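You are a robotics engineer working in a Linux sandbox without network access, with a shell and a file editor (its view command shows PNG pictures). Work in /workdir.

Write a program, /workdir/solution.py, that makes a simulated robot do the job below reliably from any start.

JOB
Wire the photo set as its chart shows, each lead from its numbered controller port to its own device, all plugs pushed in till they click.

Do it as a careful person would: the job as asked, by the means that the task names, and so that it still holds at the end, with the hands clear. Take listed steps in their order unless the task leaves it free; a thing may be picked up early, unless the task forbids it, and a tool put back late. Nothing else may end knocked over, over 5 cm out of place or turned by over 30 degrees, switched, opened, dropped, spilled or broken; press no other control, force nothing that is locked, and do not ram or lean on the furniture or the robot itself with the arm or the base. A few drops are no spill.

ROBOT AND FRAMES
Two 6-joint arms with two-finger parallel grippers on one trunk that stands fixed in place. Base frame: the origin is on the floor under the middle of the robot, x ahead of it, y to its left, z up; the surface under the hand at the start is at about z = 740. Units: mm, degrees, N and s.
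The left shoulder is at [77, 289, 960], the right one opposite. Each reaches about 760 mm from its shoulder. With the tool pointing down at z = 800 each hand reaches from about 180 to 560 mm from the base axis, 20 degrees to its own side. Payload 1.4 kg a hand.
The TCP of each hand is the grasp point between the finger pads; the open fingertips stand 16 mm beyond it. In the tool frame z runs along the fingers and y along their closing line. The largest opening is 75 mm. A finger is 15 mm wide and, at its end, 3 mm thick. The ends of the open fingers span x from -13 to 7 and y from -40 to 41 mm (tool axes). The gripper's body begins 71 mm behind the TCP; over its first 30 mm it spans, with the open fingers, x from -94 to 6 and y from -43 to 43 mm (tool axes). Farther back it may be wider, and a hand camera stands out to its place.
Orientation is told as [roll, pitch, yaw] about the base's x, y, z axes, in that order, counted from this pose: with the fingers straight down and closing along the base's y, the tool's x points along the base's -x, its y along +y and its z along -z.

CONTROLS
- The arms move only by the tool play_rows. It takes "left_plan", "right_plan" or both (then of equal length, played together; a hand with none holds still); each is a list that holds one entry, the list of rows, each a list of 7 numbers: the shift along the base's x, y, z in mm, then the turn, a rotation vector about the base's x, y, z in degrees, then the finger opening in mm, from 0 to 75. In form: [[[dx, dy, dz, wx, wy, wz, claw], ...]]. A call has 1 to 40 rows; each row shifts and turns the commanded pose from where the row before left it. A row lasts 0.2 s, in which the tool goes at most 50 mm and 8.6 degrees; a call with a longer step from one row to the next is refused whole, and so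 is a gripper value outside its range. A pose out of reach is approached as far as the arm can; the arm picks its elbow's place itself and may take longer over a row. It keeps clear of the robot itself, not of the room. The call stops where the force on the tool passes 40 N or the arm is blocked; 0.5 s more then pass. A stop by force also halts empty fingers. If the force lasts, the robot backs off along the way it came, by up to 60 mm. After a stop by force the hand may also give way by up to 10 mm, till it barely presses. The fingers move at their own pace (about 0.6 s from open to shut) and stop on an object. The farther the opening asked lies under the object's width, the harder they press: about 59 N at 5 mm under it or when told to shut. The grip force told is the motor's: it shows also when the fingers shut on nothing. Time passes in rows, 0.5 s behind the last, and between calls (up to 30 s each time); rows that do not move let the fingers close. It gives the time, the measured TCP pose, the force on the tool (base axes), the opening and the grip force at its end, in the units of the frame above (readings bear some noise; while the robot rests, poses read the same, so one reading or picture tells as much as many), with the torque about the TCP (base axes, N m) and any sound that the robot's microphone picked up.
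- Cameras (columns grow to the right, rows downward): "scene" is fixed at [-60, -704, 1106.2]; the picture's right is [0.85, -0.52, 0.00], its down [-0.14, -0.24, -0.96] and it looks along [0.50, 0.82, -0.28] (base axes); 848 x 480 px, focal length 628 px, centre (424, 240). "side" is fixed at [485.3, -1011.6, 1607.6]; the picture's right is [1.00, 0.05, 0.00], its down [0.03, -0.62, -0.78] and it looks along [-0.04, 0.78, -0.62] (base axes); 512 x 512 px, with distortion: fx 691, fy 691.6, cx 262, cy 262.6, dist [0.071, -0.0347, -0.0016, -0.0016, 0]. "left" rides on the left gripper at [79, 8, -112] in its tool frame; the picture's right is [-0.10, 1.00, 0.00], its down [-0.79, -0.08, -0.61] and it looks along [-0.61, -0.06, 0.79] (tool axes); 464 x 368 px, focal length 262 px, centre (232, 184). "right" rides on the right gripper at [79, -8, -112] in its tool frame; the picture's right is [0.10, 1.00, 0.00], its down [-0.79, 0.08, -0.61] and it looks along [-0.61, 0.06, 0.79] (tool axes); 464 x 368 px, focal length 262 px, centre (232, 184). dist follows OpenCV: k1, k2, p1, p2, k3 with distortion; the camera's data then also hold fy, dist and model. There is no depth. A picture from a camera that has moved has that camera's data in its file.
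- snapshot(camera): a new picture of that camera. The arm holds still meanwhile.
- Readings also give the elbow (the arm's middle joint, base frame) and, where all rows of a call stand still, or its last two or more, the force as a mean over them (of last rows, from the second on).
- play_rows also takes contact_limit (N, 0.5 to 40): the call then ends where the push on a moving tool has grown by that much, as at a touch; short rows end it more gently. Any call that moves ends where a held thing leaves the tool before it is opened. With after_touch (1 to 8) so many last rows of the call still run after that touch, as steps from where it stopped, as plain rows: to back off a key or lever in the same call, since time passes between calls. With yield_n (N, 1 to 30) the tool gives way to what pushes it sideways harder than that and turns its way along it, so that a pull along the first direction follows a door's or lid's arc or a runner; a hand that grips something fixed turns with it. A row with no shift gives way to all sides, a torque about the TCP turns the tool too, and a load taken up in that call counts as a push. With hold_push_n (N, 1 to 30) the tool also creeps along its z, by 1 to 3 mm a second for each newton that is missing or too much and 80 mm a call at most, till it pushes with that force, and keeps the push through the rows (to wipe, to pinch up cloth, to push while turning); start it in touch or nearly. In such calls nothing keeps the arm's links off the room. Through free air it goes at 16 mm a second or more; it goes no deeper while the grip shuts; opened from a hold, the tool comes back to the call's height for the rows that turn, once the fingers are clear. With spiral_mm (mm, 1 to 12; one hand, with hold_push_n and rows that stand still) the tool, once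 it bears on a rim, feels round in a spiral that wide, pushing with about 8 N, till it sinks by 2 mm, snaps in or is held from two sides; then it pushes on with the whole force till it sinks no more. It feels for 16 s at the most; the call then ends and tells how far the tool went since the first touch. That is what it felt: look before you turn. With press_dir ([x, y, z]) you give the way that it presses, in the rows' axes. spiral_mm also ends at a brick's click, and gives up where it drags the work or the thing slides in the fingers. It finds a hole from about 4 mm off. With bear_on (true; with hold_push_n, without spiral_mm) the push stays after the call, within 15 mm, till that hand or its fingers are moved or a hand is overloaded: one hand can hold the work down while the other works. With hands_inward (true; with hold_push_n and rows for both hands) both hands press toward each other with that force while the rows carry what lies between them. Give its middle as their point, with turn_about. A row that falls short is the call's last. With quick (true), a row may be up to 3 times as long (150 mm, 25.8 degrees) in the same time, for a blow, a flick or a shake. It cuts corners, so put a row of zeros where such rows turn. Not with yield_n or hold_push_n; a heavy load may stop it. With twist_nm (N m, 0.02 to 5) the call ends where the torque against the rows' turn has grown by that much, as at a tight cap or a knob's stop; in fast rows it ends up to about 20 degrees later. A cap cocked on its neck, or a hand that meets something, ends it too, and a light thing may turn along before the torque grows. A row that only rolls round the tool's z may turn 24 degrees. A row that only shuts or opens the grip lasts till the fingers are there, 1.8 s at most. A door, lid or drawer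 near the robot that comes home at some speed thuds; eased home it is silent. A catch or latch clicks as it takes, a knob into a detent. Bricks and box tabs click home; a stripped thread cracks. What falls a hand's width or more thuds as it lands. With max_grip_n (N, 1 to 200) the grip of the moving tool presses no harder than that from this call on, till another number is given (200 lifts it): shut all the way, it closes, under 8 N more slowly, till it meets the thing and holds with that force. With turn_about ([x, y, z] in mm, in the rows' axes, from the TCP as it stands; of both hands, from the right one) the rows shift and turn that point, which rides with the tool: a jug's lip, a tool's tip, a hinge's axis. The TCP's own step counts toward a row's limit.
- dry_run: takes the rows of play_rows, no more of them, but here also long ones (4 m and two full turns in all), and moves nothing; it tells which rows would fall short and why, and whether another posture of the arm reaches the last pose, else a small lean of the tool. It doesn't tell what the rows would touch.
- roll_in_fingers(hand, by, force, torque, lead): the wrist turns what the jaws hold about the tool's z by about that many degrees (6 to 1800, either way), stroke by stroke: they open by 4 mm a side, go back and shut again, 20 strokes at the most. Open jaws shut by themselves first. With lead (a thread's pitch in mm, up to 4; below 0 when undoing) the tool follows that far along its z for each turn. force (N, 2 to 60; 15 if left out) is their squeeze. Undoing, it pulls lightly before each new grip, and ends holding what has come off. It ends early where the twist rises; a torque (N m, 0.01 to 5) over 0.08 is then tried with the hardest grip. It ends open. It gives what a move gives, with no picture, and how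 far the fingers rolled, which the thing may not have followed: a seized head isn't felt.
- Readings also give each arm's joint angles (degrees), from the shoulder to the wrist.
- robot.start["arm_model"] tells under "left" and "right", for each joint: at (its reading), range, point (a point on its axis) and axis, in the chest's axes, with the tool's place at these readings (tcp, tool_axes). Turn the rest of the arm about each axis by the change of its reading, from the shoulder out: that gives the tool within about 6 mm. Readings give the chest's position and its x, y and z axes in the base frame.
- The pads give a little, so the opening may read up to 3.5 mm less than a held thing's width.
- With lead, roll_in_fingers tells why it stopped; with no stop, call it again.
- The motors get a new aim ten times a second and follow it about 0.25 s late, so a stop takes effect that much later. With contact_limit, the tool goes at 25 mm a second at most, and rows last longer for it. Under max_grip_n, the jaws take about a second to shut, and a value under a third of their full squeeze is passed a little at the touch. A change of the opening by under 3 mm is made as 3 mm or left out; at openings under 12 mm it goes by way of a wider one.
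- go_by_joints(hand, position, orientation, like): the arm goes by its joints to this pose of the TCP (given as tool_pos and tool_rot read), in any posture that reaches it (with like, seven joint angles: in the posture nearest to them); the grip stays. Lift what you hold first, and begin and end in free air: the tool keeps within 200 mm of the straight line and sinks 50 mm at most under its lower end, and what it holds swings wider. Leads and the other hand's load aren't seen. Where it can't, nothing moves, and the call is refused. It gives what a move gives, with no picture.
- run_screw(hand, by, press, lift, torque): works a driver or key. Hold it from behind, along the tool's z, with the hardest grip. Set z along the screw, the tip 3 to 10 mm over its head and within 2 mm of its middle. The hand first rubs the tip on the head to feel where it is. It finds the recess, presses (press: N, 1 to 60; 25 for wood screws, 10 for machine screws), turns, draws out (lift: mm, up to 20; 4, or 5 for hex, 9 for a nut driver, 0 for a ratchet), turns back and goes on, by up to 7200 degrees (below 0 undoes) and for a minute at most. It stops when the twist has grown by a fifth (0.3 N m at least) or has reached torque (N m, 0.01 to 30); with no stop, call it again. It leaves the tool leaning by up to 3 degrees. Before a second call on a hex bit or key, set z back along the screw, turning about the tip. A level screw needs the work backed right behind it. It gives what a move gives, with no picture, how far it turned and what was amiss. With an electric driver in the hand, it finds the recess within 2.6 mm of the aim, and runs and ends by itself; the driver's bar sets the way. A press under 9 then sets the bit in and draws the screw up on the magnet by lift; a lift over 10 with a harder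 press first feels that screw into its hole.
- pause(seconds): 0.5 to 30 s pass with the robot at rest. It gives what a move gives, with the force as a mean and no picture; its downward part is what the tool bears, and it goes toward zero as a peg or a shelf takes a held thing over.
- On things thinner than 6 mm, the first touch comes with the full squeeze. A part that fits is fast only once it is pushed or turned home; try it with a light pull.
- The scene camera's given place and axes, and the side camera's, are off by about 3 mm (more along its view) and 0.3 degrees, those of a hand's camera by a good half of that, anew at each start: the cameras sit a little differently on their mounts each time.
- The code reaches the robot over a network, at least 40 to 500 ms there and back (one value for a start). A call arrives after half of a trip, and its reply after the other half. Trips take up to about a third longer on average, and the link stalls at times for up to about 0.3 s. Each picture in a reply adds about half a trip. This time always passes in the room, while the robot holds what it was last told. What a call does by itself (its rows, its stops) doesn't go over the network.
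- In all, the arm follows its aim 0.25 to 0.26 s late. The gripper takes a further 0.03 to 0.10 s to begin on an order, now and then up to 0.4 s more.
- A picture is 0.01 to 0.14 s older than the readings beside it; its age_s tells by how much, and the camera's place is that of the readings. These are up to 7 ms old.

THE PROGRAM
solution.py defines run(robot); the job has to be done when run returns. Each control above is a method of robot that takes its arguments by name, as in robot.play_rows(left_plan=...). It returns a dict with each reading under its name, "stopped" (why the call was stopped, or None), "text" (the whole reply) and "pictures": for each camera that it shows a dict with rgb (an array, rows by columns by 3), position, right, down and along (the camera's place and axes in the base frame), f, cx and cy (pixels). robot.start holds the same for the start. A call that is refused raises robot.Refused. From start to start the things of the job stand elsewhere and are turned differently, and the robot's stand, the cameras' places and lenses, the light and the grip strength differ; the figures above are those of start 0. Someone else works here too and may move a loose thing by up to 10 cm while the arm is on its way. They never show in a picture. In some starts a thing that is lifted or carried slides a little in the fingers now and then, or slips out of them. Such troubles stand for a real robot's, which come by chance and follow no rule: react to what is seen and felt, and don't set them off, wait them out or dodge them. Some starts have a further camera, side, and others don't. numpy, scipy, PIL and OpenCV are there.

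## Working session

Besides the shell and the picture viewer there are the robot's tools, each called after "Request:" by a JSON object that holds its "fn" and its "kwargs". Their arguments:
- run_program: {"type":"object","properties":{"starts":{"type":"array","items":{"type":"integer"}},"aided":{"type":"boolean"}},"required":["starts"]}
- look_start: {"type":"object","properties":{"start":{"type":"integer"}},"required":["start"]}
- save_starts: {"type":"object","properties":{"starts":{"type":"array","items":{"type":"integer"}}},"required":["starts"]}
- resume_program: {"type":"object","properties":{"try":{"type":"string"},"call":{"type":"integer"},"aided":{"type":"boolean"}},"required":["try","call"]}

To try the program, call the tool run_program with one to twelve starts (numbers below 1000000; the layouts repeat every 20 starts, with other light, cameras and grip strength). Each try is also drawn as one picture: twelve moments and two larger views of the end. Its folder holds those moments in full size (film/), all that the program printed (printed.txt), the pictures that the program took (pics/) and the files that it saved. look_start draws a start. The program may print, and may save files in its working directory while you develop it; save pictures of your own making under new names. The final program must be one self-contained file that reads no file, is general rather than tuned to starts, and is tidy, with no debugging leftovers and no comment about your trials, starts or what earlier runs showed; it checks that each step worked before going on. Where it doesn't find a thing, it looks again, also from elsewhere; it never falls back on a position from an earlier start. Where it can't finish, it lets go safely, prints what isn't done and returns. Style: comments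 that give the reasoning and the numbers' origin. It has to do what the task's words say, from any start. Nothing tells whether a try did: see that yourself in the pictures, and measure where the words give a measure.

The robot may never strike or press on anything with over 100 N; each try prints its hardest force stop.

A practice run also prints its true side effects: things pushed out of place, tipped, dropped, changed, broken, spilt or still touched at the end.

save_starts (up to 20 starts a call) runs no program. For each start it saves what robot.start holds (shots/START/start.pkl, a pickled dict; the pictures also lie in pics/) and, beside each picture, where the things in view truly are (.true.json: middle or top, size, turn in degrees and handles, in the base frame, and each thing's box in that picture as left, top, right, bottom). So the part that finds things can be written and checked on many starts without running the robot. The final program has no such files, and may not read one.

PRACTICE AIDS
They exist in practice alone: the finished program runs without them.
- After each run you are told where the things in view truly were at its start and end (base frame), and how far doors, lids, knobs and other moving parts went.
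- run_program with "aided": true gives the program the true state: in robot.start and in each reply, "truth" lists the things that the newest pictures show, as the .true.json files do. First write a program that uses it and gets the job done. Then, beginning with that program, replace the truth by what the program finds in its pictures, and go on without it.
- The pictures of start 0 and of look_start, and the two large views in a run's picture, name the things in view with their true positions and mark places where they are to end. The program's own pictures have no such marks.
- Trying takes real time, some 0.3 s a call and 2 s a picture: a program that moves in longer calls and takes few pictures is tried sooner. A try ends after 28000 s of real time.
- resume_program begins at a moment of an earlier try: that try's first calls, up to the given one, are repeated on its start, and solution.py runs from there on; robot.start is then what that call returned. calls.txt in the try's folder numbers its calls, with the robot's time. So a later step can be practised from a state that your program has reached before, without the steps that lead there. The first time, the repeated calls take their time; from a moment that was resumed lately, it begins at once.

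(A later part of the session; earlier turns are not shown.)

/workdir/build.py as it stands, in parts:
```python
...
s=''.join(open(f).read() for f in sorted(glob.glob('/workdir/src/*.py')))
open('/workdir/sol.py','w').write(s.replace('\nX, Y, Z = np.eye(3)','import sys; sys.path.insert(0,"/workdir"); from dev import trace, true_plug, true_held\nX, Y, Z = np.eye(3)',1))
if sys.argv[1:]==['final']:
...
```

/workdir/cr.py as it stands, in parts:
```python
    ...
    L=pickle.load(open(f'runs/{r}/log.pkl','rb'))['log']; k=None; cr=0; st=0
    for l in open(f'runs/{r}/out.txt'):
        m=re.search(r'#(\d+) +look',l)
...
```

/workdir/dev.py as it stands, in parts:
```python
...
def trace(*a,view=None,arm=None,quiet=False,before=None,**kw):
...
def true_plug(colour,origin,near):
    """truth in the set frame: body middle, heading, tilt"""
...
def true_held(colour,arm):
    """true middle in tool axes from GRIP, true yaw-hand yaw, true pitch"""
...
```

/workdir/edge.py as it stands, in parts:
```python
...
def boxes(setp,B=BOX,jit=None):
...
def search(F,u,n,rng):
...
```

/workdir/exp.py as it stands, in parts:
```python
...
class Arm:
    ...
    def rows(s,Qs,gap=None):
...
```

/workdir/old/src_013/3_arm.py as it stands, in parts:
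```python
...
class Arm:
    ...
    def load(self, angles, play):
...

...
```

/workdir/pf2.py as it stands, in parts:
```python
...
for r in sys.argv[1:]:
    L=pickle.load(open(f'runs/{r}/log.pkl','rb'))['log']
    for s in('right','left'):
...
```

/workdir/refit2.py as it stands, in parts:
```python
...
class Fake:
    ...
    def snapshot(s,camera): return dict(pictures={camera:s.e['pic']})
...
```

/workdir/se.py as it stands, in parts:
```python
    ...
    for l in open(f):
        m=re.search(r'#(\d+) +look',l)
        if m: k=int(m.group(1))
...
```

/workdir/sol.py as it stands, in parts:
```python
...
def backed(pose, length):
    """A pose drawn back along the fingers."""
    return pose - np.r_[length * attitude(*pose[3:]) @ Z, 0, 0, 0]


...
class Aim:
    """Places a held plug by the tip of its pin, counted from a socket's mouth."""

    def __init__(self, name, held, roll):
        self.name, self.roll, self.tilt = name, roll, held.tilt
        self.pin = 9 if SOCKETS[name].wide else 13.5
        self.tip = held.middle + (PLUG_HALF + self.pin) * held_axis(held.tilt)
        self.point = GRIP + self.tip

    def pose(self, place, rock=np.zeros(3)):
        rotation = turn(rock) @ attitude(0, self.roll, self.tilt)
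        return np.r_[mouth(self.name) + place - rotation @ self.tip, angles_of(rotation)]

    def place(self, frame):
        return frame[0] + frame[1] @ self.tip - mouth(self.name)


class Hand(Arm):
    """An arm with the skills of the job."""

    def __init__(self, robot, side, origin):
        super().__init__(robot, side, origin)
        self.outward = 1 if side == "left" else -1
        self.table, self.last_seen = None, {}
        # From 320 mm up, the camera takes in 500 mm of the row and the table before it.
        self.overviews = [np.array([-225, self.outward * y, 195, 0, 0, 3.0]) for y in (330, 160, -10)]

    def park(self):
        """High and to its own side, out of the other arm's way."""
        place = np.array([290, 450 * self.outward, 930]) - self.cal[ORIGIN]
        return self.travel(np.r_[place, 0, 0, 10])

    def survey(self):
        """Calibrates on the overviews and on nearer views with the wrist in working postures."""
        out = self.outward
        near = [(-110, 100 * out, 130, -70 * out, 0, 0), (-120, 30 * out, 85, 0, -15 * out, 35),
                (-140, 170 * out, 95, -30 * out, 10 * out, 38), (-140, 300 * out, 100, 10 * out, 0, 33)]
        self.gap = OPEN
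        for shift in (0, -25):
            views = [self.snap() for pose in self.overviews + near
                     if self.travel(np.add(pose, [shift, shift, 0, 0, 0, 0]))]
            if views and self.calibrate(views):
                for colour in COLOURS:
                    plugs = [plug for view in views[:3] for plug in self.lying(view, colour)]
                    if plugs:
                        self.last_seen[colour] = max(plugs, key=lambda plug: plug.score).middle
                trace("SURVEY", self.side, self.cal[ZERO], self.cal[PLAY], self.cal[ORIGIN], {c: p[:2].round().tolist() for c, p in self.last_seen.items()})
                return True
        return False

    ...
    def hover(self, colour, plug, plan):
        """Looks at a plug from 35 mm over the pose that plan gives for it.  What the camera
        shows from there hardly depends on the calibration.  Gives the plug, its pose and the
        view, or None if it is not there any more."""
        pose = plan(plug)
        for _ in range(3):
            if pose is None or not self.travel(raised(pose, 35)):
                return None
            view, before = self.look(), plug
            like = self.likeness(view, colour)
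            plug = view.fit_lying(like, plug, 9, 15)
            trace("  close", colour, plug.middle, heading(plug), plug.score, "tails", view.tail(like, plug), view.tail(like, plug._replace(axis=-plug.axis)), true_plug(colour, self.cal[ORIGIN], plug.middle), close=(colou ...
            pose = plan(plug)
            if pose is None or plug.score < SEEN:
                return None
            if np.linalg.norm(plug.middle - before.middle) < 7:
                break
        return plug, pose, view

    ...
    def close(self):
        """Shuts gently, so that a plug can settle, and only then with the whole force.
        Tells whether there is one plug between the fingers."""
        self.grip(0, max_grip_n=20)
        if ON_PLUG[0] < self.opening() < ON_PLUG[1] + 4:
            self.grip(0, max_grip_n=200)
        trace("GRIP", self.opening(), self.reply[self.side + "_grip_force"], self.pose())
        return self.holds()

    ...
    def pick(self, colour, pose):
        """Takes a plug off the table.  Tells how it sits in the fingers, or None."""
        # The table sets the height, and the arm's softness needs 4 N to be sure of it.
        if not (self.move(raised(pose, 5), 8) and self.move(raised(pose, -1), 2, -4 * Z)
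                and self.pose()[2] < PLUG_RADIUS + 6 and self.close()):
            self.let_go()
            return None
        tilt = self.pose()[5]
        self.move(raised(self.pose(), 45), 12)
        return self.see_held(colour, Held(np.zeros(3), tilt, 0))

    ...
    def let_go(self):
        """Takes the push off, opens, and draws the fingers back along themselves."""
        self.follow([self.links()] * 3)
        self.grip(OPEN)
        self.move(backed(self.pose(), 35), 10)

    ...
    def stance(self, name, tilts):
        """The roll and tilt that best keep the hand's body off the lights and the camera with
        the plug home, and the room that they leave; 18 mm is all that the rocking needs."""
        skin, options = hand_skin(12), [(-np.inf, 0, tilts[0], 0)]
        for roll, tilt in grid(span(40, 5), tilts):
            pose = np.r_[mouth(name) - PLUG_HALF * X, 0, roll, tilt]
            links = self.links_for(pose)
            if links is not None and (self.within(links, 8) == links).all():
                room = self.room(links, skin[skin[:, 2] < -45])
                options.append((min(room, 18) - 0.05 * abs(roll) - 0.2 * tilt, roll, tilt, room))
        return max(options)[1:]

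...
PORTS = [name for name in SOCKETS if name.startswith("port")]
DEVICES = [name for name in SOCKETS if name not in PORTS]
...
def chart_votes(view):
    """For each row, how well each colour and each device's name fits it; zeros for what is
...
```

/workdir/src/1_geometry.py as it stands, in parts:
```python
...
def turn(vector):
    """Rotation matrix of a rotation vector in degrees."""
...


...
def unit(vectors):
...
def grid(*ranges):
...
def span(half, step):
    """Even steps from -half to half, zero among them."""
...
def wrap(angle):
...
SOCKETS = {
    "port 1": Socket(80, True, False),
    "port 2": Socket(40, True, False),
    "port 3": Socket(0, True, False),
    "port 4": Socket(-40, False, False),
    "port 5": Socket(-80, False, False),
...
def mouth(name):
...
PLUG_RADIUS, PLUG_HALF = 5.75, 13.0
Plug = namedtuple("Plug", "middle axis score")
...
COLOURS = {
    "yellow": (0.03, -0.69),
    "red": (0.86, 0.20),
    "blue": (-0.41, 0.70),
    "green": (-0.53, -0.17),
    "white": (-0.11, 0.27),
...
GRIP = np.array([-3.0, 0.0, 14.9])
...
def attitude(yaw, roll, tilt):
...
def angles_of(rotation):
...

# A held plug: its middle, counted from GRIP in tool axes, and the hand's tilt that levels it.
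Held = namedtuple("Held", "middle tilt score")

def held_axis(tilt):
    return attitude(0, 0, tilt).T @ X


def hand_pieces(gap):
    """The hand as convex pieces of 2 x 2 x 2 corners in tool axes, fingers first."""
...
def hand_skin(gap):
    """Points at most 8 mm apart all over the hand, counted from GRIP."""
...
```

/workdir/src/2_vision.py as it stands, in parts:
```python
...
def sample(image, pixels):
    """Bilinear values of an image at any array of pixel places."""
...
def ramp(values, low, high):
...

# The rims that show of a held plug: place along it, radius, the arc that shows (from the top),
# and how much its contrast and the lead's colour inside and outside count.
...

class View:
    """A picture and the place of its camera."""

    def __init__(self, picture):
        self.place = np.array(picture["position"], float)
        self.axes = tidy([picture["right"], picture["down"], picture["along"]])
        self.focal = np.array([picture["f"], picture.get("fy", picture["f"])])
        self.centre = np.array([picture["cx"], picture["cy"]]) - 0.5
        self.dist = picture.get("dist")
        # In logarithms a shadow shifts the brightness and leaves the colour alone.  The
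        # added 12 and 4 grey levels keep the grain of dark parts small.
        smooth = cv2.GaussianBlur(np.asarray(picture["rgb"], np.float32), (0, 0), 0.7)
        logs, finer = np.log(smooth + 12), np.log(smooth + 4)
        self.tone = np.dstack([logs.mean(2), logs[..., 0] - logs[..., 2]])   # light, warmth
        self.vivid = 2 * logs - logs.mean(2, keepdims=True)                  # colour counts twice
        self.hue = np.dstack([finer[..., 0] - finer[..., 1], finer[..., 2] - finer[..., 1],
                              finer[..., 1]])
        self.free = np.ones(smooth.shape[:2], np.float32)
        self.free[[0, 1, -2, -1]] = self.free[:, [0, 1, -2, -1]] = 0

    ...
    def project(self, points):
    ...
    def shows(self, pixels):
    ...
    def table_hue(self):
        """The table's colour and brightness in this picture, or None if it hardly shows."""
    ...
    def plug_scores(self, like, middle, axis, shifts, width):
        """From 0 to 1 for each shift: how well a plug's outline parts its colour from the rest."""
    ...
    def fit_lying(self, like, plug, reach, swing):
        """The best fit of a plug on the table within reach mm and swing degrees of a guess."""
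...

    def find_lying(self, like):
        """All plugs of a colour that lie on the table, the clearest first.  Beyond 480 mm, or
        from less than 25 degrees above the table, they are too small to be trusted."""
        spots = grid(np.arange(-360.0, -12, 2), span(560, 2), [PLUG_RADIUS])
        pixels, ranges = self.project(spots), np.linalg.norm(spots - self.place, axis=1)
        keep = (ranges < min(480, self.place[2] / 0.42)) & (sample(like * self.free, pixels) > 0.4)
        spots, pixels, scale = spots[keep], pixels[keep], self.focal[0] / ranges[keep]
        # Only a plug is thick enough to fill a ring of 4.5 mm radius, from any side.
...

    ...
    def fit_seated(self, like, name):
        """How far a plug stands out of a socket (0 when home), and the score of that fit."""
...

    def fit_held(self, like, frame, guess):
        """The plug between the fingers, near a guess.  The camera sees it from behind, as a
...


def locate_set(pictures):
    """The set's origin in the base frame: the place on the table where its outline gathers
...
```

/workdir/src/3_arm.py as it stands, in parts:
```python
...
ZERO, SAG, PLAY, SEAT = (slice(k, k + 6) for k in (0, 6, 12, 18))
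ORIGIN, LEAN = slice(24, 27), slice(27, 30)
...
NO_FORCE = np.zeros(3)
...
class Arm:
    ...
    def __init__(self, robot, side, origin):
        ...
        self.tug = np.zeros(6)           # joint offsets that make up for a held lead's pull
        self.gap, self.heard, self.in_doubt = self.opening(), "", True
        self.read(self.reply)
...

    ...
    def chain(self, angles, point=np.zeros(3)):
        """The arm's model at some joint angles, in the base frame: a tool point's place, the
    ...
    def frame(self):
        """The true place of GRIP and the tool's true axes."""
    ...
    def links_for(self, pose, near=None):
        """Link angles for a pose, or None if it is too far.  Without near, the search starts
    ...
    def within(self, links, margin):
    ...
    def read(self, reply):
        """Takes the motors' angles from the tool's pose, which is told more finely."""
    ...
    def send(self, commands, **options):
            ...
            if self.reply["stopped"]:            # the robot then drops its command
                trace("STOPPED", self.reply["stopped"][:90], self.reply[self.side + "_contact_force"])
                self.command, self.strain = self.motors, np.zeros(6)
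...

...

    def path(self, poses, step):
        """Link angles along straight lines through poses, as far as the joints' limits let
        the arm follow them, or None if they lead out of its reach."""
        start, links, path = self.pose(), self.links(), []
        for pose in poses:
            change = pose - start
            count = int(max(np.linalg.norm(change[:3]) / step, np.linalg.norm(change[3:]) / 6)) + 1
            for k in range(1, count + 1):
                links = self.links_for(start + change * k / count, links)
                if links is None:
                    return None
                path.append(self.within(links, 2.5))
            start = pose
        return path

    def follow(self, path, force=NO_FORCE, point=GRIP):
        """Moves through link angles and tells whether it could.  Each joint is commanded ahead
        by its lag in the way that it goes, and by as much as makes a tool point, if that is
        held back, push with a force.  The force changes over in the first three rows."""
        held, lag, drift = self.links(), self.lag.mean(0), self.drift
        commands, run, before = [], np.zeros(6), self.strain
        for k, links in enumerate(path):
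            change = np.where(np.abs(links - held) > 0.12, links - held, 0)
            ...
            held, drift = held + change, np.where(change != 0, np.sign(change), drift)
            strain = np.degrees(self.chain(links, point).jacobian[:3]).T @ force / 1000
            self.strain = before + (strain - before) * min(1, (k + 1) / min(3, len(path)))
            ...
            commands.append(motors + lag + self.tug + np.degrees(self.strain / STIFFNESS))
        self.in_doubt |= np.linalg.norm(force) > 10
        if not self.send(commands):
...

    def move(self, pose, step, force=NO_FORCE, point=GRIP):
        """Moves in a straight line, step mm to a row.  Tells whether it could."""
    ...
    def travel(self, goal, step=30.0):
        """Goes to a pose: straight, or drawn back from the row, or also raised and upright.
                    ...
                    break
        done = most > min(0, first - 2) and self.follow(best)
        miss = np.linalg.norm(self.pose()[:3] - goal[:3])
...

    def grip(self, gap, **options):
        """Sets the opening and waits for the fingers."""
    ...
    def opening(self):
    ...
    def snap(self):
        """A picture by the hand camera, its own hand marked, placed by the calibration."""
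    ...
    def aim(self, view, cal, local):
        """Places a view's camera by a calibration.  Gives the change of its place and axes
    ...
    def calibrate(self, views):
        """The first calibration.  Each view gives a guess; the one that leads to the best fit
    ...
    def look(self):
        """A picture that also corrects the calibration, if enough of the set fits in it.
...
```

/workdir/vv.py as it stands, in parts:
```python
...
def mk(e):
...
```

```bash
cd /workdir; python - <<'E'
import re
def sub(f,a,b):
    s=open(f).read(); assert a in s,(f,a); open(f,'w').write(s.replace(a,b,1))
def cut(f,a,b,new=''):
    s=open(f).read(); i=s.index(a); j=s.index(b,i); open(f,'w').write(s[:i]+new+s[j:])
g,v,a='src/1_geometry.py','src/2_vision.py','src/3_arm.py'
cut(g,'# A held plug: its middle','def held_axis')
sub(g,'def held_axis(tilt):\n','def held_axis(tilt):\n    """The axis of a held plug that is level when the hand leans back by tilt (tool axes)."""\n')
cut(v,'# The rims that show','class View')
sub(v,'''        self.vivid = 2 * logs - logs.mean(2, keepdims=True)                  # colour counts twice
''','')
cut(v,'    def fit_held','def locate_set','''    def held_share(self, like, frame, tilt):
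        """From 0 to 1: how much of a colour shows where a held plug's rear end has to be."""
        axis, side = frame[1] @ held_axis(tilt), frame[1] @ Y
        points = frame[0] + grid([-13.0, -17, -21], span(2, 2)) @ [axis, side]
        shifts = grid(span(6, 1), span(2, 1)) @ [np.cross(axis, side), side]
        return sample(like, self.project(points + shifts[:, None])).mean(1).max()


''')
sub(v,'''    def find_lying(''','''    def fit_pitch(self, like, plug):
        """A lying plug may point up or down, on a cable or by its own cable's twist; its middle
        is then higher.  Seen slantwise that changes its length.  It has to show clearly."""
        best, sight = plug, self.place - plug.middle
        for pitch in np.radians(span(25, 5)):
            axis = np.cos(pitch) * plug.axis + np.sin(pitch) * Z
            middle = plug.middle + sight * 15 * abs(np.sin(pitch)) / sight[2]
            shifts = grid(span(7, 0.7), span(1.2, 0.6)) @ [plug.axis, np.cross(Z, plug.axis)]
            scores = self.plug_scores(like, middle, axis, shifts, 1.3)
            if scores.max() > max(best.score, plug.score + 0.08):
                best = Plug(middle + shifts[scores.argmax()], axis, scores.max())
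        return best

    def find_lying(''')
sub(a,'self.gap, self.heard, self.in_doubt = self.opening(), "", True','self.gap, self.heard, self.in_doubt = 75, "", True')
cut(a,'    def path(self','    def follow','''    def path(self, poses, step):
        """Link angles through poses, as far as the joints' limits allow, or None if one of them
        is out of reach.  The way is straight; where it cannot be, the joints turn evenly."""
        start, path = self.pose(), [self.links()]
        for pose in poses:
            change, end, leg = pose - start, self.links_for(pose), [path[-1]]
            if end is None:
                return None
            count = int(max(np.linalg.norm(change[:3]) / step, np.linalg.norm(change[3:]) / 6)) + 1
            while leg[-1] is not None and len(leg) <= count:
                leg.append(self.links_for(start + change * len(leg) / count, leg[-1]))
            if leg[-1] is None or np.abs(leg[-1] - end).max() > 5:
                leg = np.linspace(leg[0], end, max(count, int(np.abs(end - leg[0]).max() / 6)) + 1)
            path += [self.within(links, 2.5) for links in leg[1:]]
            start = pose
        return path[1:]

''')
sub(a,'''    def follow(self, path, force=NO_FORCE, point=GRIP):
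        """Moves through link angles and tells whether it could.  Each joint is commanded ahead
        by its lag in the way that it goes, and by as much as makes a tool point, if that is
        held back, push with a force.  The force changes over in the first three rows."""
''','''    def follow(self, path, force=NO_FORCE, point=GRIP):
        """Moves through link angles and tells whether it could.  Each joint is commanded ahead
        by its lag in the way that it goes, and by as much as makes a tool point, if that is
        held back, push with a force (one, or one to a row).  That sets in over three rows."""
''')
sub(a,'for k, links in enumerate(path):','for k, (links, push) in enumerate(zip(path, np.broadcast_to(force, (len(path), 3)))):')
sub(a,'.jacobian[:3]).T @ force / 1000','.jacobian[:3]).T @ push / 1000')
sub(a,'np.linalg.norm(force) > 10','np.abs(force).max() > 10')
sub(a,'and self.follow(best)','and self.follow(best + best[-1:])     # one row to settle')
E
cat > t20.py <<'E'
from vv import *
import re
F=[];H=[]
for r in ('014_start0','014_start1','014_start3','014_start9','014_start13'):
    L=pickle.load(open(f'runs/{r}/log.pkl','rb'))['log']; table=None
    for l in open(f'runs/{r}/out.txt'):
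        m=re.search(r'#(\d+) +look',l)
        if m: k=int(m.group(1))
        w=l.replace('[',' ').replace(']',' ').split()
        if len(w)>10 and w[1] in('close','held') and 'None' not in l:
            e=L[k]; v=mk(e); p,R=e['frame']; v.cover([p-R@GRIP+piece@R.T for piece in hand_pieces(e['gap'])[:-3]],4); t=v.table_hue(); table=table if t is None else t
            if w[1]=='close':
                t=np.array(w[-5:],float); pl=Plug(*e['close'][1]); like=v.likeness(w[2],table); q=v.fit_pitch(like,pl); real=np.hypot(*(pl.middle-t[:3])[:2])<12
                F.append((r[9:],k,w[2],real,pl.score,q.score,np.degrees(np.arcsin(q.axis[2])),t[4],t[2],(q.middle-t[:3]).round(1).tolist()))
            else:
                hand=float(w[-1]); pitch=float(w[-2]); tl=42 if w[2]=='green' else 35
                H.append((r[9:],k,w[2],{c:round(float(v.held_share(v.likeness(c,table),e['frame'],tl)),2) for c in COLOURS}))
last=None
for f in F:
    if f[3] and (f[6] or abs(f[7])>4):
        key=(f[0],f[2],f[6],round(f[7]/3))
        if key!=last: print(*[round(x,2) if isinstance(x,float) else x for x in f])
        last=key
print('false',np.percentile([f[5] for f in F if not f[3]],[50,75,90,97,100]).round(2).tolist())
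for c in COLOURS:
    h=[x for x in H if x[2]==c]; own=[x[3][c] for x in h]; oth=[max(v for cc,v in x[3].items() if cc!=c) for x in h]; print(c,len(h),np.percentile(own,[0,10,50]).round(2).tolist(),np.percentile(oth,[50,90,100]).round(2).tolist(),'worst',min(np.subtract(own,oth)))
E
cat > src/4_hand.py <<'E'
# -------------------------------------------------------------------- handling the plugs

# Opening to leave a plug, or to take one that lies askew.  Else the fingers come down 19 mm
# apart: with 4 mm to spare on each side, they seldom catch a cable that lies beside it.
OPEN, SLIM = 24, 19
# What the fingers read on a plug alone (about 10.9); a miss or a second plug reads otherwise.
ON_PLUG = (9.5, 12.3)
# Scores of a plug's fit in a picture: a clear one has 0.55 to 0.9, a half hidden one less,
# and crossing cables or the odd patch of a pale box up to 0.5.
CLEAR, SEEN = 0.53, 0.4
# The hand leans back by one of these, or its body would meet the boxes before the plug does.
TILTS = [35, 39, 42]
# Beyond this lean, the camera would be on the table before the fingertips.
MOST_TILT = 46

# How a plug is held: its height over GRIP, and the hand's tilt that levels it.
Held = namedtuple("Held", "height tilt")


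def raised(pose, height):
    return pose + np.r_[height * Z, 0, 0, 0]


def backed(pose, length):
    """A pose drawn back along the fingers."""
    return pose - np.r_[length * attitude(*pose[3:]) @ Z, 0, 0, 0]


def heading(plug):
    return np.degrees(np.arctan2(plug.axis[1], plug.axis[0]))


def pitch_of(plug):
    return np.degrees(np.arcsin(plug.axis[2]))


def levelled(plug):
    return Plug(np.r_[plug.middle[:2], PLUG_RADIUS], unit(plug.axis * [1, 1, 0]), plug.score)


class Aim:
    """Places a held plug by the tip of its pin, counted from a socket's mouth."""

    def __init__(self, name, held, roll, tilt):
        self.name, self.roll, self.tilt = name, roll, tilt
        self.pin = 9 if SOCKETS[name].wide else 13.5
        self.tip = attitude(0, 0, held.tilt).T @ [PLUG_HALF + self.pin, 0, held.height]
        self.point = GRIP + self.tip

    def pose(self, place, rock=np.zeros(3)):
        rotation = turn(rock) @ attitude(0, self.roll, self.tilt)
        return np.r_[mouth(self.name) + place - rotation @ self.tip, angles_of(rotation)]

    def place(self, frame):
        return frame[0] + frame[1] @ self.tip - mouth(self.name)


class Hand(Arm):
    """An arm with the skills of the job."""

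    def __init__(self, robot, side, origin):
        super().__init__(robot, side, origin)
        self.outward = 1 if side == "left" else -1
        self.table, self.last_seen, self.home = None, {}, set()

    def park(self):
        """High and to its own side, out of the other arm's way."""
        place = np.array([290, 450 * self.outward, 930]) - self.cal[ORIGIN]
        return self.travel(np.r_[place, 0, 0, 10])

    def first_fit(self, poses):
        """The first of some poses that the arm can take with room to spare, in a list."""
        fitting = (pose for pose in poses if self.fits(np.array(pose, float), hand_skin(OPEN), 12))
        return [np.array(pose, float) for pose in itertools.islice(fitting, 1)]

    def overviews(self):
        """From 320 mm up, the camera takes in 500 mm of the row and the table before it."""
        return sum((self.first_fit((-225, self.outward * y, 195, 0, 0, tilt) for tilt in (3, 12, 20))
                    for y in (330, 160, -10)), [])

    def above(self, place, aside=0):
        """A pose that shows a place from nearly straight above, if there is one.  The hand faces
        along the row, so that its body stays off the lights and its fingers hide nothing near
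        the boxes.  To a far place it has to lean back."""
        return self.first_fit(
            (min(max(place[0], -230), back) - aside, place[1] + (10 + 3 * tilt - aside) * self.outward,
             125, -yaw * self.outward, 0, tilt)
            for tilt, yaw, back in itertools.product((0, 12, 24), (80, 60, 40), (-85, -115, -145)))

    def survey(self):
        """Calibrates on the overviews and on nearer views with the wrist in working postures."""
        out = self.outward
        near = [(-110, 100 * out, 130, -70 * out, 0, 0), (-120, 30 * out, 85, 0, -15 * out, 35),
                (-140, 170 * out, 95, -30 * out, 10 * out, 38), (-140, 300 * out, 100, 10 * out, 0, 33)]
        self.gap = OPEN
        for shift in (0, -25):
            views = [self.snap() for pose in self.overviews() + near
                     if self.travel(np.add(pose, [shift, shift, 0, 0, 0, 0]))]
            if views and self.calibrate(views):
                for colour in COLOURS:
                    plugs = [plug for view in views[:3] for plug in self.lying(view, colour)]
                    if plugs:
                        self.last_seen[colour] = max(plugs, key=lambda plug: plug.score).middle
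                trace("SURVEY", self.side, self.cal[ZERO], self.cal[PLAY], self.cal[ORIGIN], {c: p[:2].round().tolist() for c, p in self.last_seen.items()})
                return True
        return False

    # ---- finding

    def likeness(self, view, colour):
        table = view.table_hue()
        self.table = self.table if table is None else table
        return view.likeness(colour, self.table)

    def hide_seated(self, view):
        """From above, a plug in a socket could pass for one on the table."""
        view.cover([mouth(name) + grid((-36.0, 4), (-6, 6), (-6, 6)) for name in self.home], 2)
        return view

    def lying(self, view, colour):
        return [plug for plug in view.find_lying(self.likeness(view, colour)) if plug.score > SEEN]

    def find(self, colour, duds=()):
        """Looks for a lead's loose plugs where they were last seen, then all over, till one
        shows clearly.  Duds are places to pass over.  Gives the best view and its plugs."""
        place = self.last_seen.get(colour, np.array([-120.0, 170 * self.outward, 0]))
        spots = sorted(grid([-120.0], span(400, 200)), key=lambda spot: abs(spot[1] - place[1]))
        wide = sorted(self.overviews(), key=lambda pose: abs(pose[1] - place[1]))
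        best = None, []
        for pose in itertools.chain(self.above(place), wide, *map(self.above, spots[:4])):
            if self.travel(pose):
                view = self.hide_seated(self.look())
                plugs = [plug for plug in self.lying(view, colour)
                         if all(np.linalg.norm(plug.middle - dud) > 12 for dud in duds)]
                trace("  found", colour, [(p.middle[:2].round().tolist(), round(heading(p)), round(float(p.score), 2), true_plug(colour, self.cal[ORIGIN], p.middle)) for p in plugs])
                if plugs and plugs[0].score > CLEAR:
                    return view, [plug for plug in plugs if plug.score > CLEAR]
                if plugs and not (best[1] and best[1][0].score > plugs[0].score):
                    best = view, plugs[:1]
        return best

    # ---- picking up

    def plan_grasp(self, plug, tilt, way=0, swing=24):
        """The pose that takes a plug with the fingertips on the table, or None; with way 180, from
        its front.  Near a box or the wrist's limit the hand leans aside or turns by up to swing
        degrees; the closing fingers then turn the plug."""
        choices = sorted(grid(span(swing, 8), span(15, 5)), key=lambda c: abs(c[0]) + 2 * abs(c[1]))
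        for room, (yaw, roll) in itertools.product((8, 4), choices):
            pose = np.r_[plug.middle[:2], PLUG_RADIUS, wrap(heading(plug) + way + yaw), roll,
                         min(tilt + pitch_of(plug) * (not way), MOST_TILT)]
            if all(self.fits(raised(pose, height), hand_skin(OPEN), room) for height in (0, 35)):
                return pose
        return None

    def hover(self, colour, plug, plan, least):
        """Looks at a plug from 35 mm over the pose that plan gives for it.  What the camera
        shows from there hardly depends on the calibration.  Gives the plug as it lies now, or
        None if it scores under least or keeps moving away."""
        for _ in range(3):
            pose = plan(plug)
            if pose is None:                     # the caller has to move it first
                return plug
            if not self.travel(raised(pose, 35)):
                return None
            view, before = self.hide_seated(self.look()), plug
            like = self.likeness(view, colour)
            plug = view.fit_pitch(like, view.fit_lying(like, levelled(plug), 9, 15))
            trace("  close", colour, plug.middle, heading(plug), pitch_of(plug), plug.score, true_plug(colour, self.cal[ORIGIN], plug.middle), close=(colour, plug))
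            if plug.score < least:
                return None
            if np.linalg.norm((plug.middle - before.middle)[:2]) < 7:
                return plug
        return None

    def close(self):
        """Shuts gently, so that a plug can settle, and only then with the whole force.
        Tells whether there is one plug between the fingers."""
        self.grip(0, max_grip_n=20)
        if ON_PLUG[0] < self.opening() < ON_PLUG[1] + 4:
            self.grip(0, max_grip_n=200)
        trace("GRIP", self.opening(), self.reply[self.side + "_grip_force"], self.pose())
        return self.holds()

    def holds(self):
        return self.gap == 0 and ON_PLUG[0] < self.opening() < ON_PLUG[1]

    def pick(self, plug, pose, wide):
        """Takes a plug off the table.  Tells how it sits in the fingers, or None."""
        askew = abs(wrap(2 * (pose[3] - heading(plug)))) > 10
        self.gap = OPEN + 3 * askew if wide or askew else SLIM
        # The table sets the height, and the arm's softness needs 4 N to be sure of it.
        if not (self.move(raised(pose, 8), 8) and self.move(raised(pose, -1), 3, -4 * Z)
                and self.close()):
            self.let_go()
            return None
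        # The pads' give leaves a plug about 1.5 mm higher than it lay.
        held = Held(plug.middle[2] - PLUG_RADIUS + 1.5, self.pose()[5] - pitch_of(plug))
        self.move(raised(self.pose(), 55), 14)
        return held

    def carries(self, colour, held):
        """Whether the plug is still in the fingers, and no other lead's was taken for it."""
        view = self.look()
        shares = {name: view.held_share(self.likeness(view, name), self.frame(), held.tilt)
                  for name in COLOURS}
        trace("  held", colour, held.height, held.tilt, shares[colour], max(shares.values()), true_held(colour, self), held=(colour, held, true_held(colour, self)))
        return self.holds() and shares[colour] > max(shares.values()) - 0.4

    def let_go(self):
        """Takes the push off, opens, and draws the fingers back along themselves."""
        self.follow([self.links()] * 3)
        self.grip(OPEN)
        self.move(backed(self.pose(), 35), 10)

    def lay_down(self, colour, pose):
        self.last_seen[colour] = pose[:3] if self.holds() else self.pose()[:3]
        if self.holds() and self.travel(raised(pose, 25)):
            self.move(raised(pose, -1), 5, -3 * Z)
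        self.let_go()

    def clear_places(self, view, plug):
        """Where a plug could be laid instead, the best first: free of leads, near, and turned
        toward the boxes.  Gives each place with the turn that leads to it."""
        clutter, options = np.max([self.likeness(view, colour) for colour in COLOURS], 0), []
        for angle, dx, dy in grid(-np.sign(heading(plug)) * np.array([0, 25, 50]),
                                  [40, 0, -40, -70, -100], span(60, 30)):
            goal = Plug(plug.middle + [dx, dy, 0], turn(angle * Z) @ plug.axis, 1)
            if -215 < goal.middle[0] < -55:                     # the table ends at -250
                spots = grid(span(24, 2), span(16, 2)) @ [goal.axis, np.cross(Z, goal.axis)]
                pixels = view.project(goal.middle + spots)
                cover = np.where(view.shows(pixels), sample(clutter, pixels), 0.08).mean()
                options.append((cover + (np.hypot(dx, dy) + abs(heading(goal))) / 1000, angle, goal))
        return [option[1:] for option in sorted(options, key=lambda option: option[0])]

    def relocate(self, colour, view, plug, tilt, least):
        """Moves a plug that cannot be taken as its socket needs: takes it any way that the hand
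        fits, and lays it where it can.  Tells whether it did."""
        plug = levelled(plug)
        plans = [functools.partial(self.plan_grasp, tilt=lean, way=way, swing=swing)
                 for swing in (8, 24) for lean in (15, 0, 32) for way in (0, 180)]
        starts = [(plan, pose) for plan in plans if (pose := plan(plug)) is not None]
        goals = (option for option in self.clear_places(view, plug)
                 if starts and self.plan_grasp(option[1], tilt, swing=0) is not None)
        for angle, goal in goals:
            for plan, start in starts:
                end = np.r_[goal.middle, start[3] + angle, 0, start[5]]
                if self.fits(end, hand_skin(OPEN), 8) and abs(end[3]) < 180:
                    plug = self.hover(colour, plug, plan, least)
                    start = None if plug is None else plan(plug)
                    trace("RELOCATE", colour, start, end)
                    if start is None or self.pick(plug, start, False) is None:
                        return False
                    self.lay_down(colour, end)
                    return True
        return False

    def fetch(self, colour, names):
        """Gets hold of one of a lead's loose plugs, for one of its open sockets.  The plug nearer
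        to the boxes is for the first of them, the device, so that the cable does not cross
        itself.  Gives the socket, the hold, and the pose where the plug lay; or None."""
        duds, misses = [], 0
        for attempt in range(10):
            view, plugs = self.find(colour, duds[:-1])      # a dud gets a second look
            if not plugs:
                return None
            plugs = sorted(plugs[:len(names)], key=lambda plug: -plug.middle[0])
            self.last_seen[colour] = np.mean([plug.middle for plug in plugs], 0)
            options = [(plug, name, self.stance(name, TILTS)[1]) for plug, name in zip(plugs, names)]
            ready = [option for option in options if self.plan_grasp(option[0], option[2]) is not None]
            plug, name, tilt = (ready or options[::-1])[misses // 2 % len(ready or options)]
            least = CLEAR if attempt < 2 else SEEN
            if not ready:
                misses += not self.relocate(colour, view, plug, tilt, least)
                continue
            seen = self.hover(colour, plug, functools.partial(self.plan_grasp, tilt=tilt), least)
            if seen is None:
                duds += [plug.middle] * (attempt >= 2)
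                continue
            pose = self.plan_grasp(seen, tilt)
            if pose is None:
                misses += not self.relocate(colour, view, seen, tilt, least)
                continue
            held = self.pick(seen, pose, misses % 2)
            if held is not None and self.carries(colour, held):
                return name, held, pose
            if held is not None:
                self.lay_down(colour, pose)
            misses += 1
        return None

    # ---- plugging in

    def stance(self, name, tilts):
        """The roll and tilt that best keep the hand's body off the lights and the camera with
        the plug home, and the room that they leave; 18 mm is all that the rocking needs."""
        skin, options = hand_skin(12), [(-np.inf, 0, tilts[0], 0)]
        for roll, tilt in grid(span(40, 5), tilts):
            pose = np.r_[mouth(name) - PLUG_HALF * X, 0, roll, tilt]
            links = self.links_for(pose)
            if links is not None and (self.within(links, 8) == links).all():
                room = self.room(links, skin[skin[:, 2] < -45])
                options.append((min(room, 18) - 0.05 * abs(roll) - 0.2 * tilt, roll, tilt, room))
        return max(options)[1:]

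    def aim_at(self, name, held):
        """The aim that levels the plug; or, if that leaves no room, nearly levels it."""
        for off in (0, 2, -2, 4, -4, 7, -7):
            roll, tilt, room = self.stance(name, [held.tilt + off])
            if room > 8:
                return Aim(name, held, roll, tilt)
        return None

    def rock(self, aim, place, force, nod=4.0):
        """Pushes the plug at a place.  Pushed straight it jams half way; circling twice by 4
        degrees about its tip it walks in.  A push of over 12 N ends within the call, since the
        robot takes an arm that stands under it for blocked.  Gives where the tip is then."""
        phases, swell = np.arange(1, 21) * np.pi / 5, ramp(10 - np.abs(np.arange(-9, 11)), 0, 3)
        rocks = swell[:, None] * np.c_[0 * phases, nod * np.cos(phases), 4 * np.sin(phases)]
        path = [self.links_for(aim.pose(place, rock), self.links()) for rock in rocks]
        forces = np.linspace(force, min(force, 12), 4)[np.r_[[0] * 20, 1:4 if force > 12 else 1]]
        if all(links is not None for links in path):
            self.follow(path + path[-1:] * (len(forces) - 20), np.outer(forces, X), aim.point)
        at = aim.place(self.frame())
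        trace("PUSH", force, at, self.pose()[3:] - [0, aim.roll, aim.tilt], self.heard, self.reply[self.side + "_contact_force"], self.opening(), peek(self, aim.name))
        return at

    def seek(self, aim, width):
        """Feels for the socket: the pin bears on the box with 3 N and sweeps down and up in lanes
        1.2 mm apart (it catches from 1.7 mm off), from width mm right of the socket to the left.
        Gives the place on the box's face where the pin went in, or None."""
        lane, reach = -width, 15
        if not (self.move(aim.pose([-18, lane, 13]), 8) and self.move(aim.pose([-5, lane, 12]), 5)
                and self.move(aim.pose([1, lane, 12]), 2, 3 * X, aim.point)):
            return None
        at = aim.place(self.frame())
        trace("TOUCH", aim.name, aim.roll, at)
        faces, bias = [at[0]], np.zeros(3)       # bias: by the cable's pull and friction
        for k in range(int(2.5 * width) + 9):
            way, face = 1 if k % 2 else -1, np.median(faces)
            if not self.move(aim.pose([face + 1, lane, way * reach] - bias), 4.5, 3 * X, aim.point):
                return None
            before, at = at, aim.place(self.frame())
            trace("SWEEP", lane, at)
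            if not self.holds():
                return None
            # A pin that stays behind the hand, or sinks in, may have caught.  If so, it goes in
            # by 2 mm or more under 7 N; on the bare face it seems to by 0.3 mm.
            if way * at[2] < 8.5 or at[0] > face + 2:
                place = np.array([face, at[1], at[2] - 2 * way])
                if self.rock(aim, place + 5 * X, 7)[0] > face + 1.5 or self.clicked():
                    return place
                reach = min(reach + 1.5, 19)
            else:
                faces.append(at[0])
            middle = (before + at) / 2
            bias = np.clip(bias + [0, 0.4 * (middle[1] - lane), 0.2 * middle[2]], -6, 6)
            if middle[1] > width + 2.5:          # the pin trails the hand by about that much
                break
            lane += 1.2 * (middle[1] < lane + 1.5)
        return None

    def push(self, aim, place):
        """Works a caught plug home, and tells whether it stayed in the socket.  The force grows
        till the click, to well over the 25 N that a plug may need, and the nodding grows in case
        the plug sits crooked in the fingers."""
        for force, nod in ((12, 4), (16, 4), (20, 4), (23, 6), (26, 8), (28, 4), (30, 6)):
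            if self.clicked():
                break
            at = self.rock(aim, place + aim.pin * X, force, nod)
            if not self.clicked() and not (np.linalg.norm(at[1:] - place[1:]) < 9 and self.holds()
                                           and at[0] > place[0] - 2):
                return False
        return True

    def clicked(self):
        return "snap" in self.heard

    def insert(self, colour, name, held, origin):
        """Takes the held plug into a socket and lets go, or else lays it back where it came from.
        Tells whether it is in the socket."""
        aim, self.heard = self.aim_at(name, held), ""
        for width in (3.6, 6, 8) if aim else ():
            if not (self.travel(aim.pose([-35, -4, 28])) and self.carries(colour, held)):
                break
            place = self.seek(aim, width)
            if place is not None and self.push(aim, place):
                self.let_go()
                return True
            self.move(self.pose() - [25, 0, 0, 0, 0, 0], 6)
        self.lay_down(colour, origin)
        return False

    def press_home(self, colour, name):
        """Takes a plug anew that sticks in a socket, about 6 mm short, which sets the hand square
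        to it, and pushes it on.  The fingers reach 4 mm lower, in case it droops.  Without a
        click it is tried by a pull of 5 N, and laid down if it comes.  Tells whether it is fast."""
        roll, tilt, _ = self.stance(name, TILTS)
        aim, self.heard = Aim(name, Held(4, tilt), roll, tilt), ""
        pose = aim.pose([aim.pin - 6, 0, 0])
        if not self.travel(backed(pose, 35)):
            return False
        self.look()
        if self.move(backed(pose, 10), 8) and self.move(pose, 3) and self.close():
            self.push(aim, aim.place(self.frame()) - (aim.pin - 6) * X)
            if not self.clicked():
                self.move(pose - [25, 0, 0, 0, 0, 0], 5)
                if self.pose()[0] < pose[0] - 12:
                    self.lay_down(colour, np.r_[-90, SOCKETS[name].y, PLUG_RADIUS, 0, 0, tilt])
                    return False
        fast = self.holds()
        self.let_go()
        return fast

    def connect(self, colour, names):
        """Plugs a lead into those of its sockets that are still open."""
        for _ in range(6):
            names = [name for name in names if name not in self.home]
            taken = self.fetch(colour, names) if names else None
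            if taken is None:
                return
            name = taken[0]
            if self.insert(colour, *taken) and (self.clicked() or self.press_home(colour, name)):
                self.home.add(name)
            trace("RESULT", colour, name, name in self.home)

    def check(self, colour, name, other):
        """Looks whether a plug is still home, from two sides if need be, and mends or notes what
        is amiss.  Home ones measure up to 2.5 mm out, stuck ones 6.  A plug that cables or glare
        hide is trusted, unless it turns up on the table.  Tells whether all was well."""
        fits = []
        for pose in self.above(mouth(name)) + self.above(mouth(name), 30):
            if self.travel(pose):
                view = self.look()
                fits.append(view.fit_seated(self.likeness(view, colour), name))
                trace("SEATED", colour, name, *fits[-1], true_plug(colour, self.cal[ORIGIN], mouth(name)), seated=(colour, name))
                if fits[-1][0] < 3.5 and fits[-1][1] > SEEN:
                    return True
        if any(score > CLEAR for _, score in fits):
            if not self.press_home(colour, name):
                self.home.remove(name)
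            return False
        if other in self.home and any(plug.score > CLEAR for plug in self.find(colour)[1]):
            self.home.remove(name)
            return False
        return True


E
cat > src/6_run.py <<'E'
def read_chart(hand):
    """The leads as (colour, port, device), or None.  The hand looks from under its fingers, and
    from other places till every row is read; right readings score over 0.75, wrong ones under
    0.7.  Each colour and device occurs once, and a lead's two sockets are of one size."""
    votes = np.zeros((2, 5, 5))
    for y, tilt in ((0, 56.5), (-60, 60), (40, 53), (-30, 50), (0, 63)):
        if votes.max(2).min() < 0.6 and hand.travel(np.array([-40, y, 250, 0, 0, tilt])):
            votes = np.maximum(votes, chart_votes(hand.snap()))
    if (votes.max(2) < 0.6).sum(1).max() > 1:        # a single row follows from the others
        return None
    votes[1] -= [[SOCKETS[port].wide != SOCKETS[name].wide for name in DEVICES] for port in PORTS]
    colours, devices = (max(itertools.permutations(range(5)), key=lambda order: table[range(5), order].sum())
                        for table in votes)
    return [(list(COLOURS)[i], port, DEVICES[j]) for port, i, j in zip(PORTS, colours, devices)]


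# ---------------------------------------------------------------------------- the job

def wire(hand, leads):
    """Connects some leads, then looks at every socket, till a round finds nothing amiss."""
    for _ in range(3):
        for colour, port, device in leads:
            hand.connect(colour, [device, port])
        if all([name in hand.home and hand.check(colour, name, other) for colour, port, device in leads
                for name, other in ((device, port), (port, device))]):
            return


def run(robot):
    origin = locate_set(robot.start["pictures"])
    hands = [Hand(robot, side, origin) for side in ("right", "left")]
    hands[1].park()
    leads = None
    for hand in hands:
        if hand.survey():
            leads = leads or read_chart(hand)
            trace("LEADS", leads)
            # Each arm serves the devices on its side, the nearest first, so that no finished
            # cable hangs before an empty socket.
            wire(hand, sorted((lead for lead in leads or [] if SOCKETS[lead[2]].y * hand.outward > 0),
                              key=lambda lead: abs(SOCKETS[lead[2]].y)))
        hand.park()
    if leads is None:
        print("Not done: the set was not found, or its chart could not be read.")
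    for colour, *names in leads or []:
        for name in set(names) - hands[0].home - hands[1].home:
            print(f"Not done: the {colour} lead is not home in the {name}.")
E
sed -i 's/from dev import trace, true_plug, true_held/from dev import trace, true_plug, true_held, peek/' build.py
cat >> dev.py <<'E'
PEEK=False
def peek(arm,name):
    """true (out, y, z, yaw, pitch) of the plug at a socket"""
    if not (ROB and ROB.truth and PEEK): return ''
    import sol
    ROB.snapshot(camera=arm.side); m=sol.mouth(name); c=[t for t in (true_plug(k,arm.cal[24:27],m) for k in sol.COLOURS) if t is not None]
    if not c: return ''
    t=min(c,key=lambda t:np.linalg.norm(t[:3]-m+[15,0,0])); return np.r_[-13-t[0],t[1:3]-m[1:],(t[3]+90)%180-90,t[4]]
E
python build.py; python t20.py
```

```text
0 23 white True 0.7976262 0.7976262 0.0 -7.0 8.0 [3.2, 2.3, -2.2]
1 24 white True 0.53238606 0.53238606 0.0 14.0 9.0 [-0.1, 1.4, -3.2]
1 40 white True 0.5094064 0.60850054 15.0 16.0 10.0 [-0.8, 0.1, -0.4]
1 48 white True 0.5085643 0.6854117 20.0 16.0 10.0 [-2.5, 0.0, 0.9]
1 56 white True 0.5388346 0.6605501 15.0 15.0 9.0 [0.7, 0.7, 0.6]
1 71 white True 0.49475014 0.5921055 25.0 14.0 9.0 [-6.4, -1.8, 3.1]
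1 72 white True 0.5152154 0.8209314 15.0 14.0 9.0 [-0.5, 0.2, 0.6]
1 73 white True 0.48202628 0.48202628 0.0 14.0 9.0 [11.1, 2.3, -3.2]
1 81 white True 0.79120976 0.87261426 5.0 0.0 6.0 [-1.0, 0.6, 1.1]
1 197 white True 0.4420367 0.57491434 10.0 7.0 8.0 [-0.6, 0.6, 0.4]
1 198 white True 0.47742423 0.7192923 15.0 7.0 8.0 [-2.5, 1.8, 1.6]
1 199 white True 0.50523365 0.50523365 0.0 7.0 8.0 [1.6, -0.3, -2.2]
1 310 yellow True 0.7568403 0.83764005 5.0 0.0 6.0 [-1.6, 4.0, 1.1]
3 51 green True 0.31715304 0.4241329 -15.0 -25.0 12.0 [6.4, 1.0, -2.4]
3 55 green True 0.33153936 0.33153936 0.0 -25.0 12.0 [9.3, 0.5, -6.2]
3 59 green True 0.3304116 0.56134355 -25.0 -25.0 12.0 [1.1, 0.1, 0.1]
3 79 green True 0.30722305 0.44162607 -15.0 -25.0 12.0 [6.7, 1.1, -2.4]
3 83 green True 0.33087212 0.4615076 -25.0 -25.0 12.0 [1.4, -0.4, 0.1]
3 90 green True 0.24395752 0.33860174 -20.0 -25.0 12.0 [3.8, -3.2, -1.1]
3 92 green True 0.28937235 0.28937235 0.0 -25.0 12.0 [4.3, -1.3, -6.2]
3 94 green True 0.2787855 0.3775442 -25.0 -25.0 12.0 [2.5, -3.6, 0.1]
3 96 green True 0.26494282 0.3664734 -20.0 -25.0 12.0 [3.9, -3.1, -1.1]
3 98 green True 0.2746718 0.2746718 0.0 -25.0 12.0 [4.0, -1.2, -6.2]
3 100 green True 0.26184735 0.40547714 -25.0 -25.0 12.0 [3.0, -3.7, 0.1]
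3 179 green True 0.37332037 0.37332037 0.0 -14.0 8.0 [-7.9, 6.5, -2.2]
3 182 green True 0.40052405 0.4848802 -20.0 -13.0 8.0 [-11.6, 4.4, 2.9]
3 185 green True 0.35751846 0.35751846 0.0 -13.0 8.0 [-2.7, 2.7, -2.2]
3 200 green True 0.4182473 0.5118038 -20.0 -13.0 8.0 [-11.9, 4.7, 2.9]
3 203 green True 0.5002639 0.5002639 0.0 -13.0 8.0 [-2.2, 1.8, -2.2]
13 92 green True 0.87555814 0.87555814 0.0 -5.0 7.0 [0.7, -0.4, -1.2]
false [0.4, 0.42, 0.43, 0.44, 0.5]
yellow 14 [1.0, 1.0, 1.0] [0.0, 0.18, 0.36] worst 0.64
red 18 [1.0, 1.0, 1.0] [0.0, 0.0, 0.04] worst 0.96
blue 19 [1.0, 1.0, 1.0] [0.0, 0.08, 0.68] worst 0.31999999999999995
green 62 [0.67, 0.98, 1.0] [0.15, 0.5, 0.98] worst -0.30999999999999994
white 57 [0.39, 0.64, 1.0] [0.19, 0.21, 0.26] worst 0.38
```

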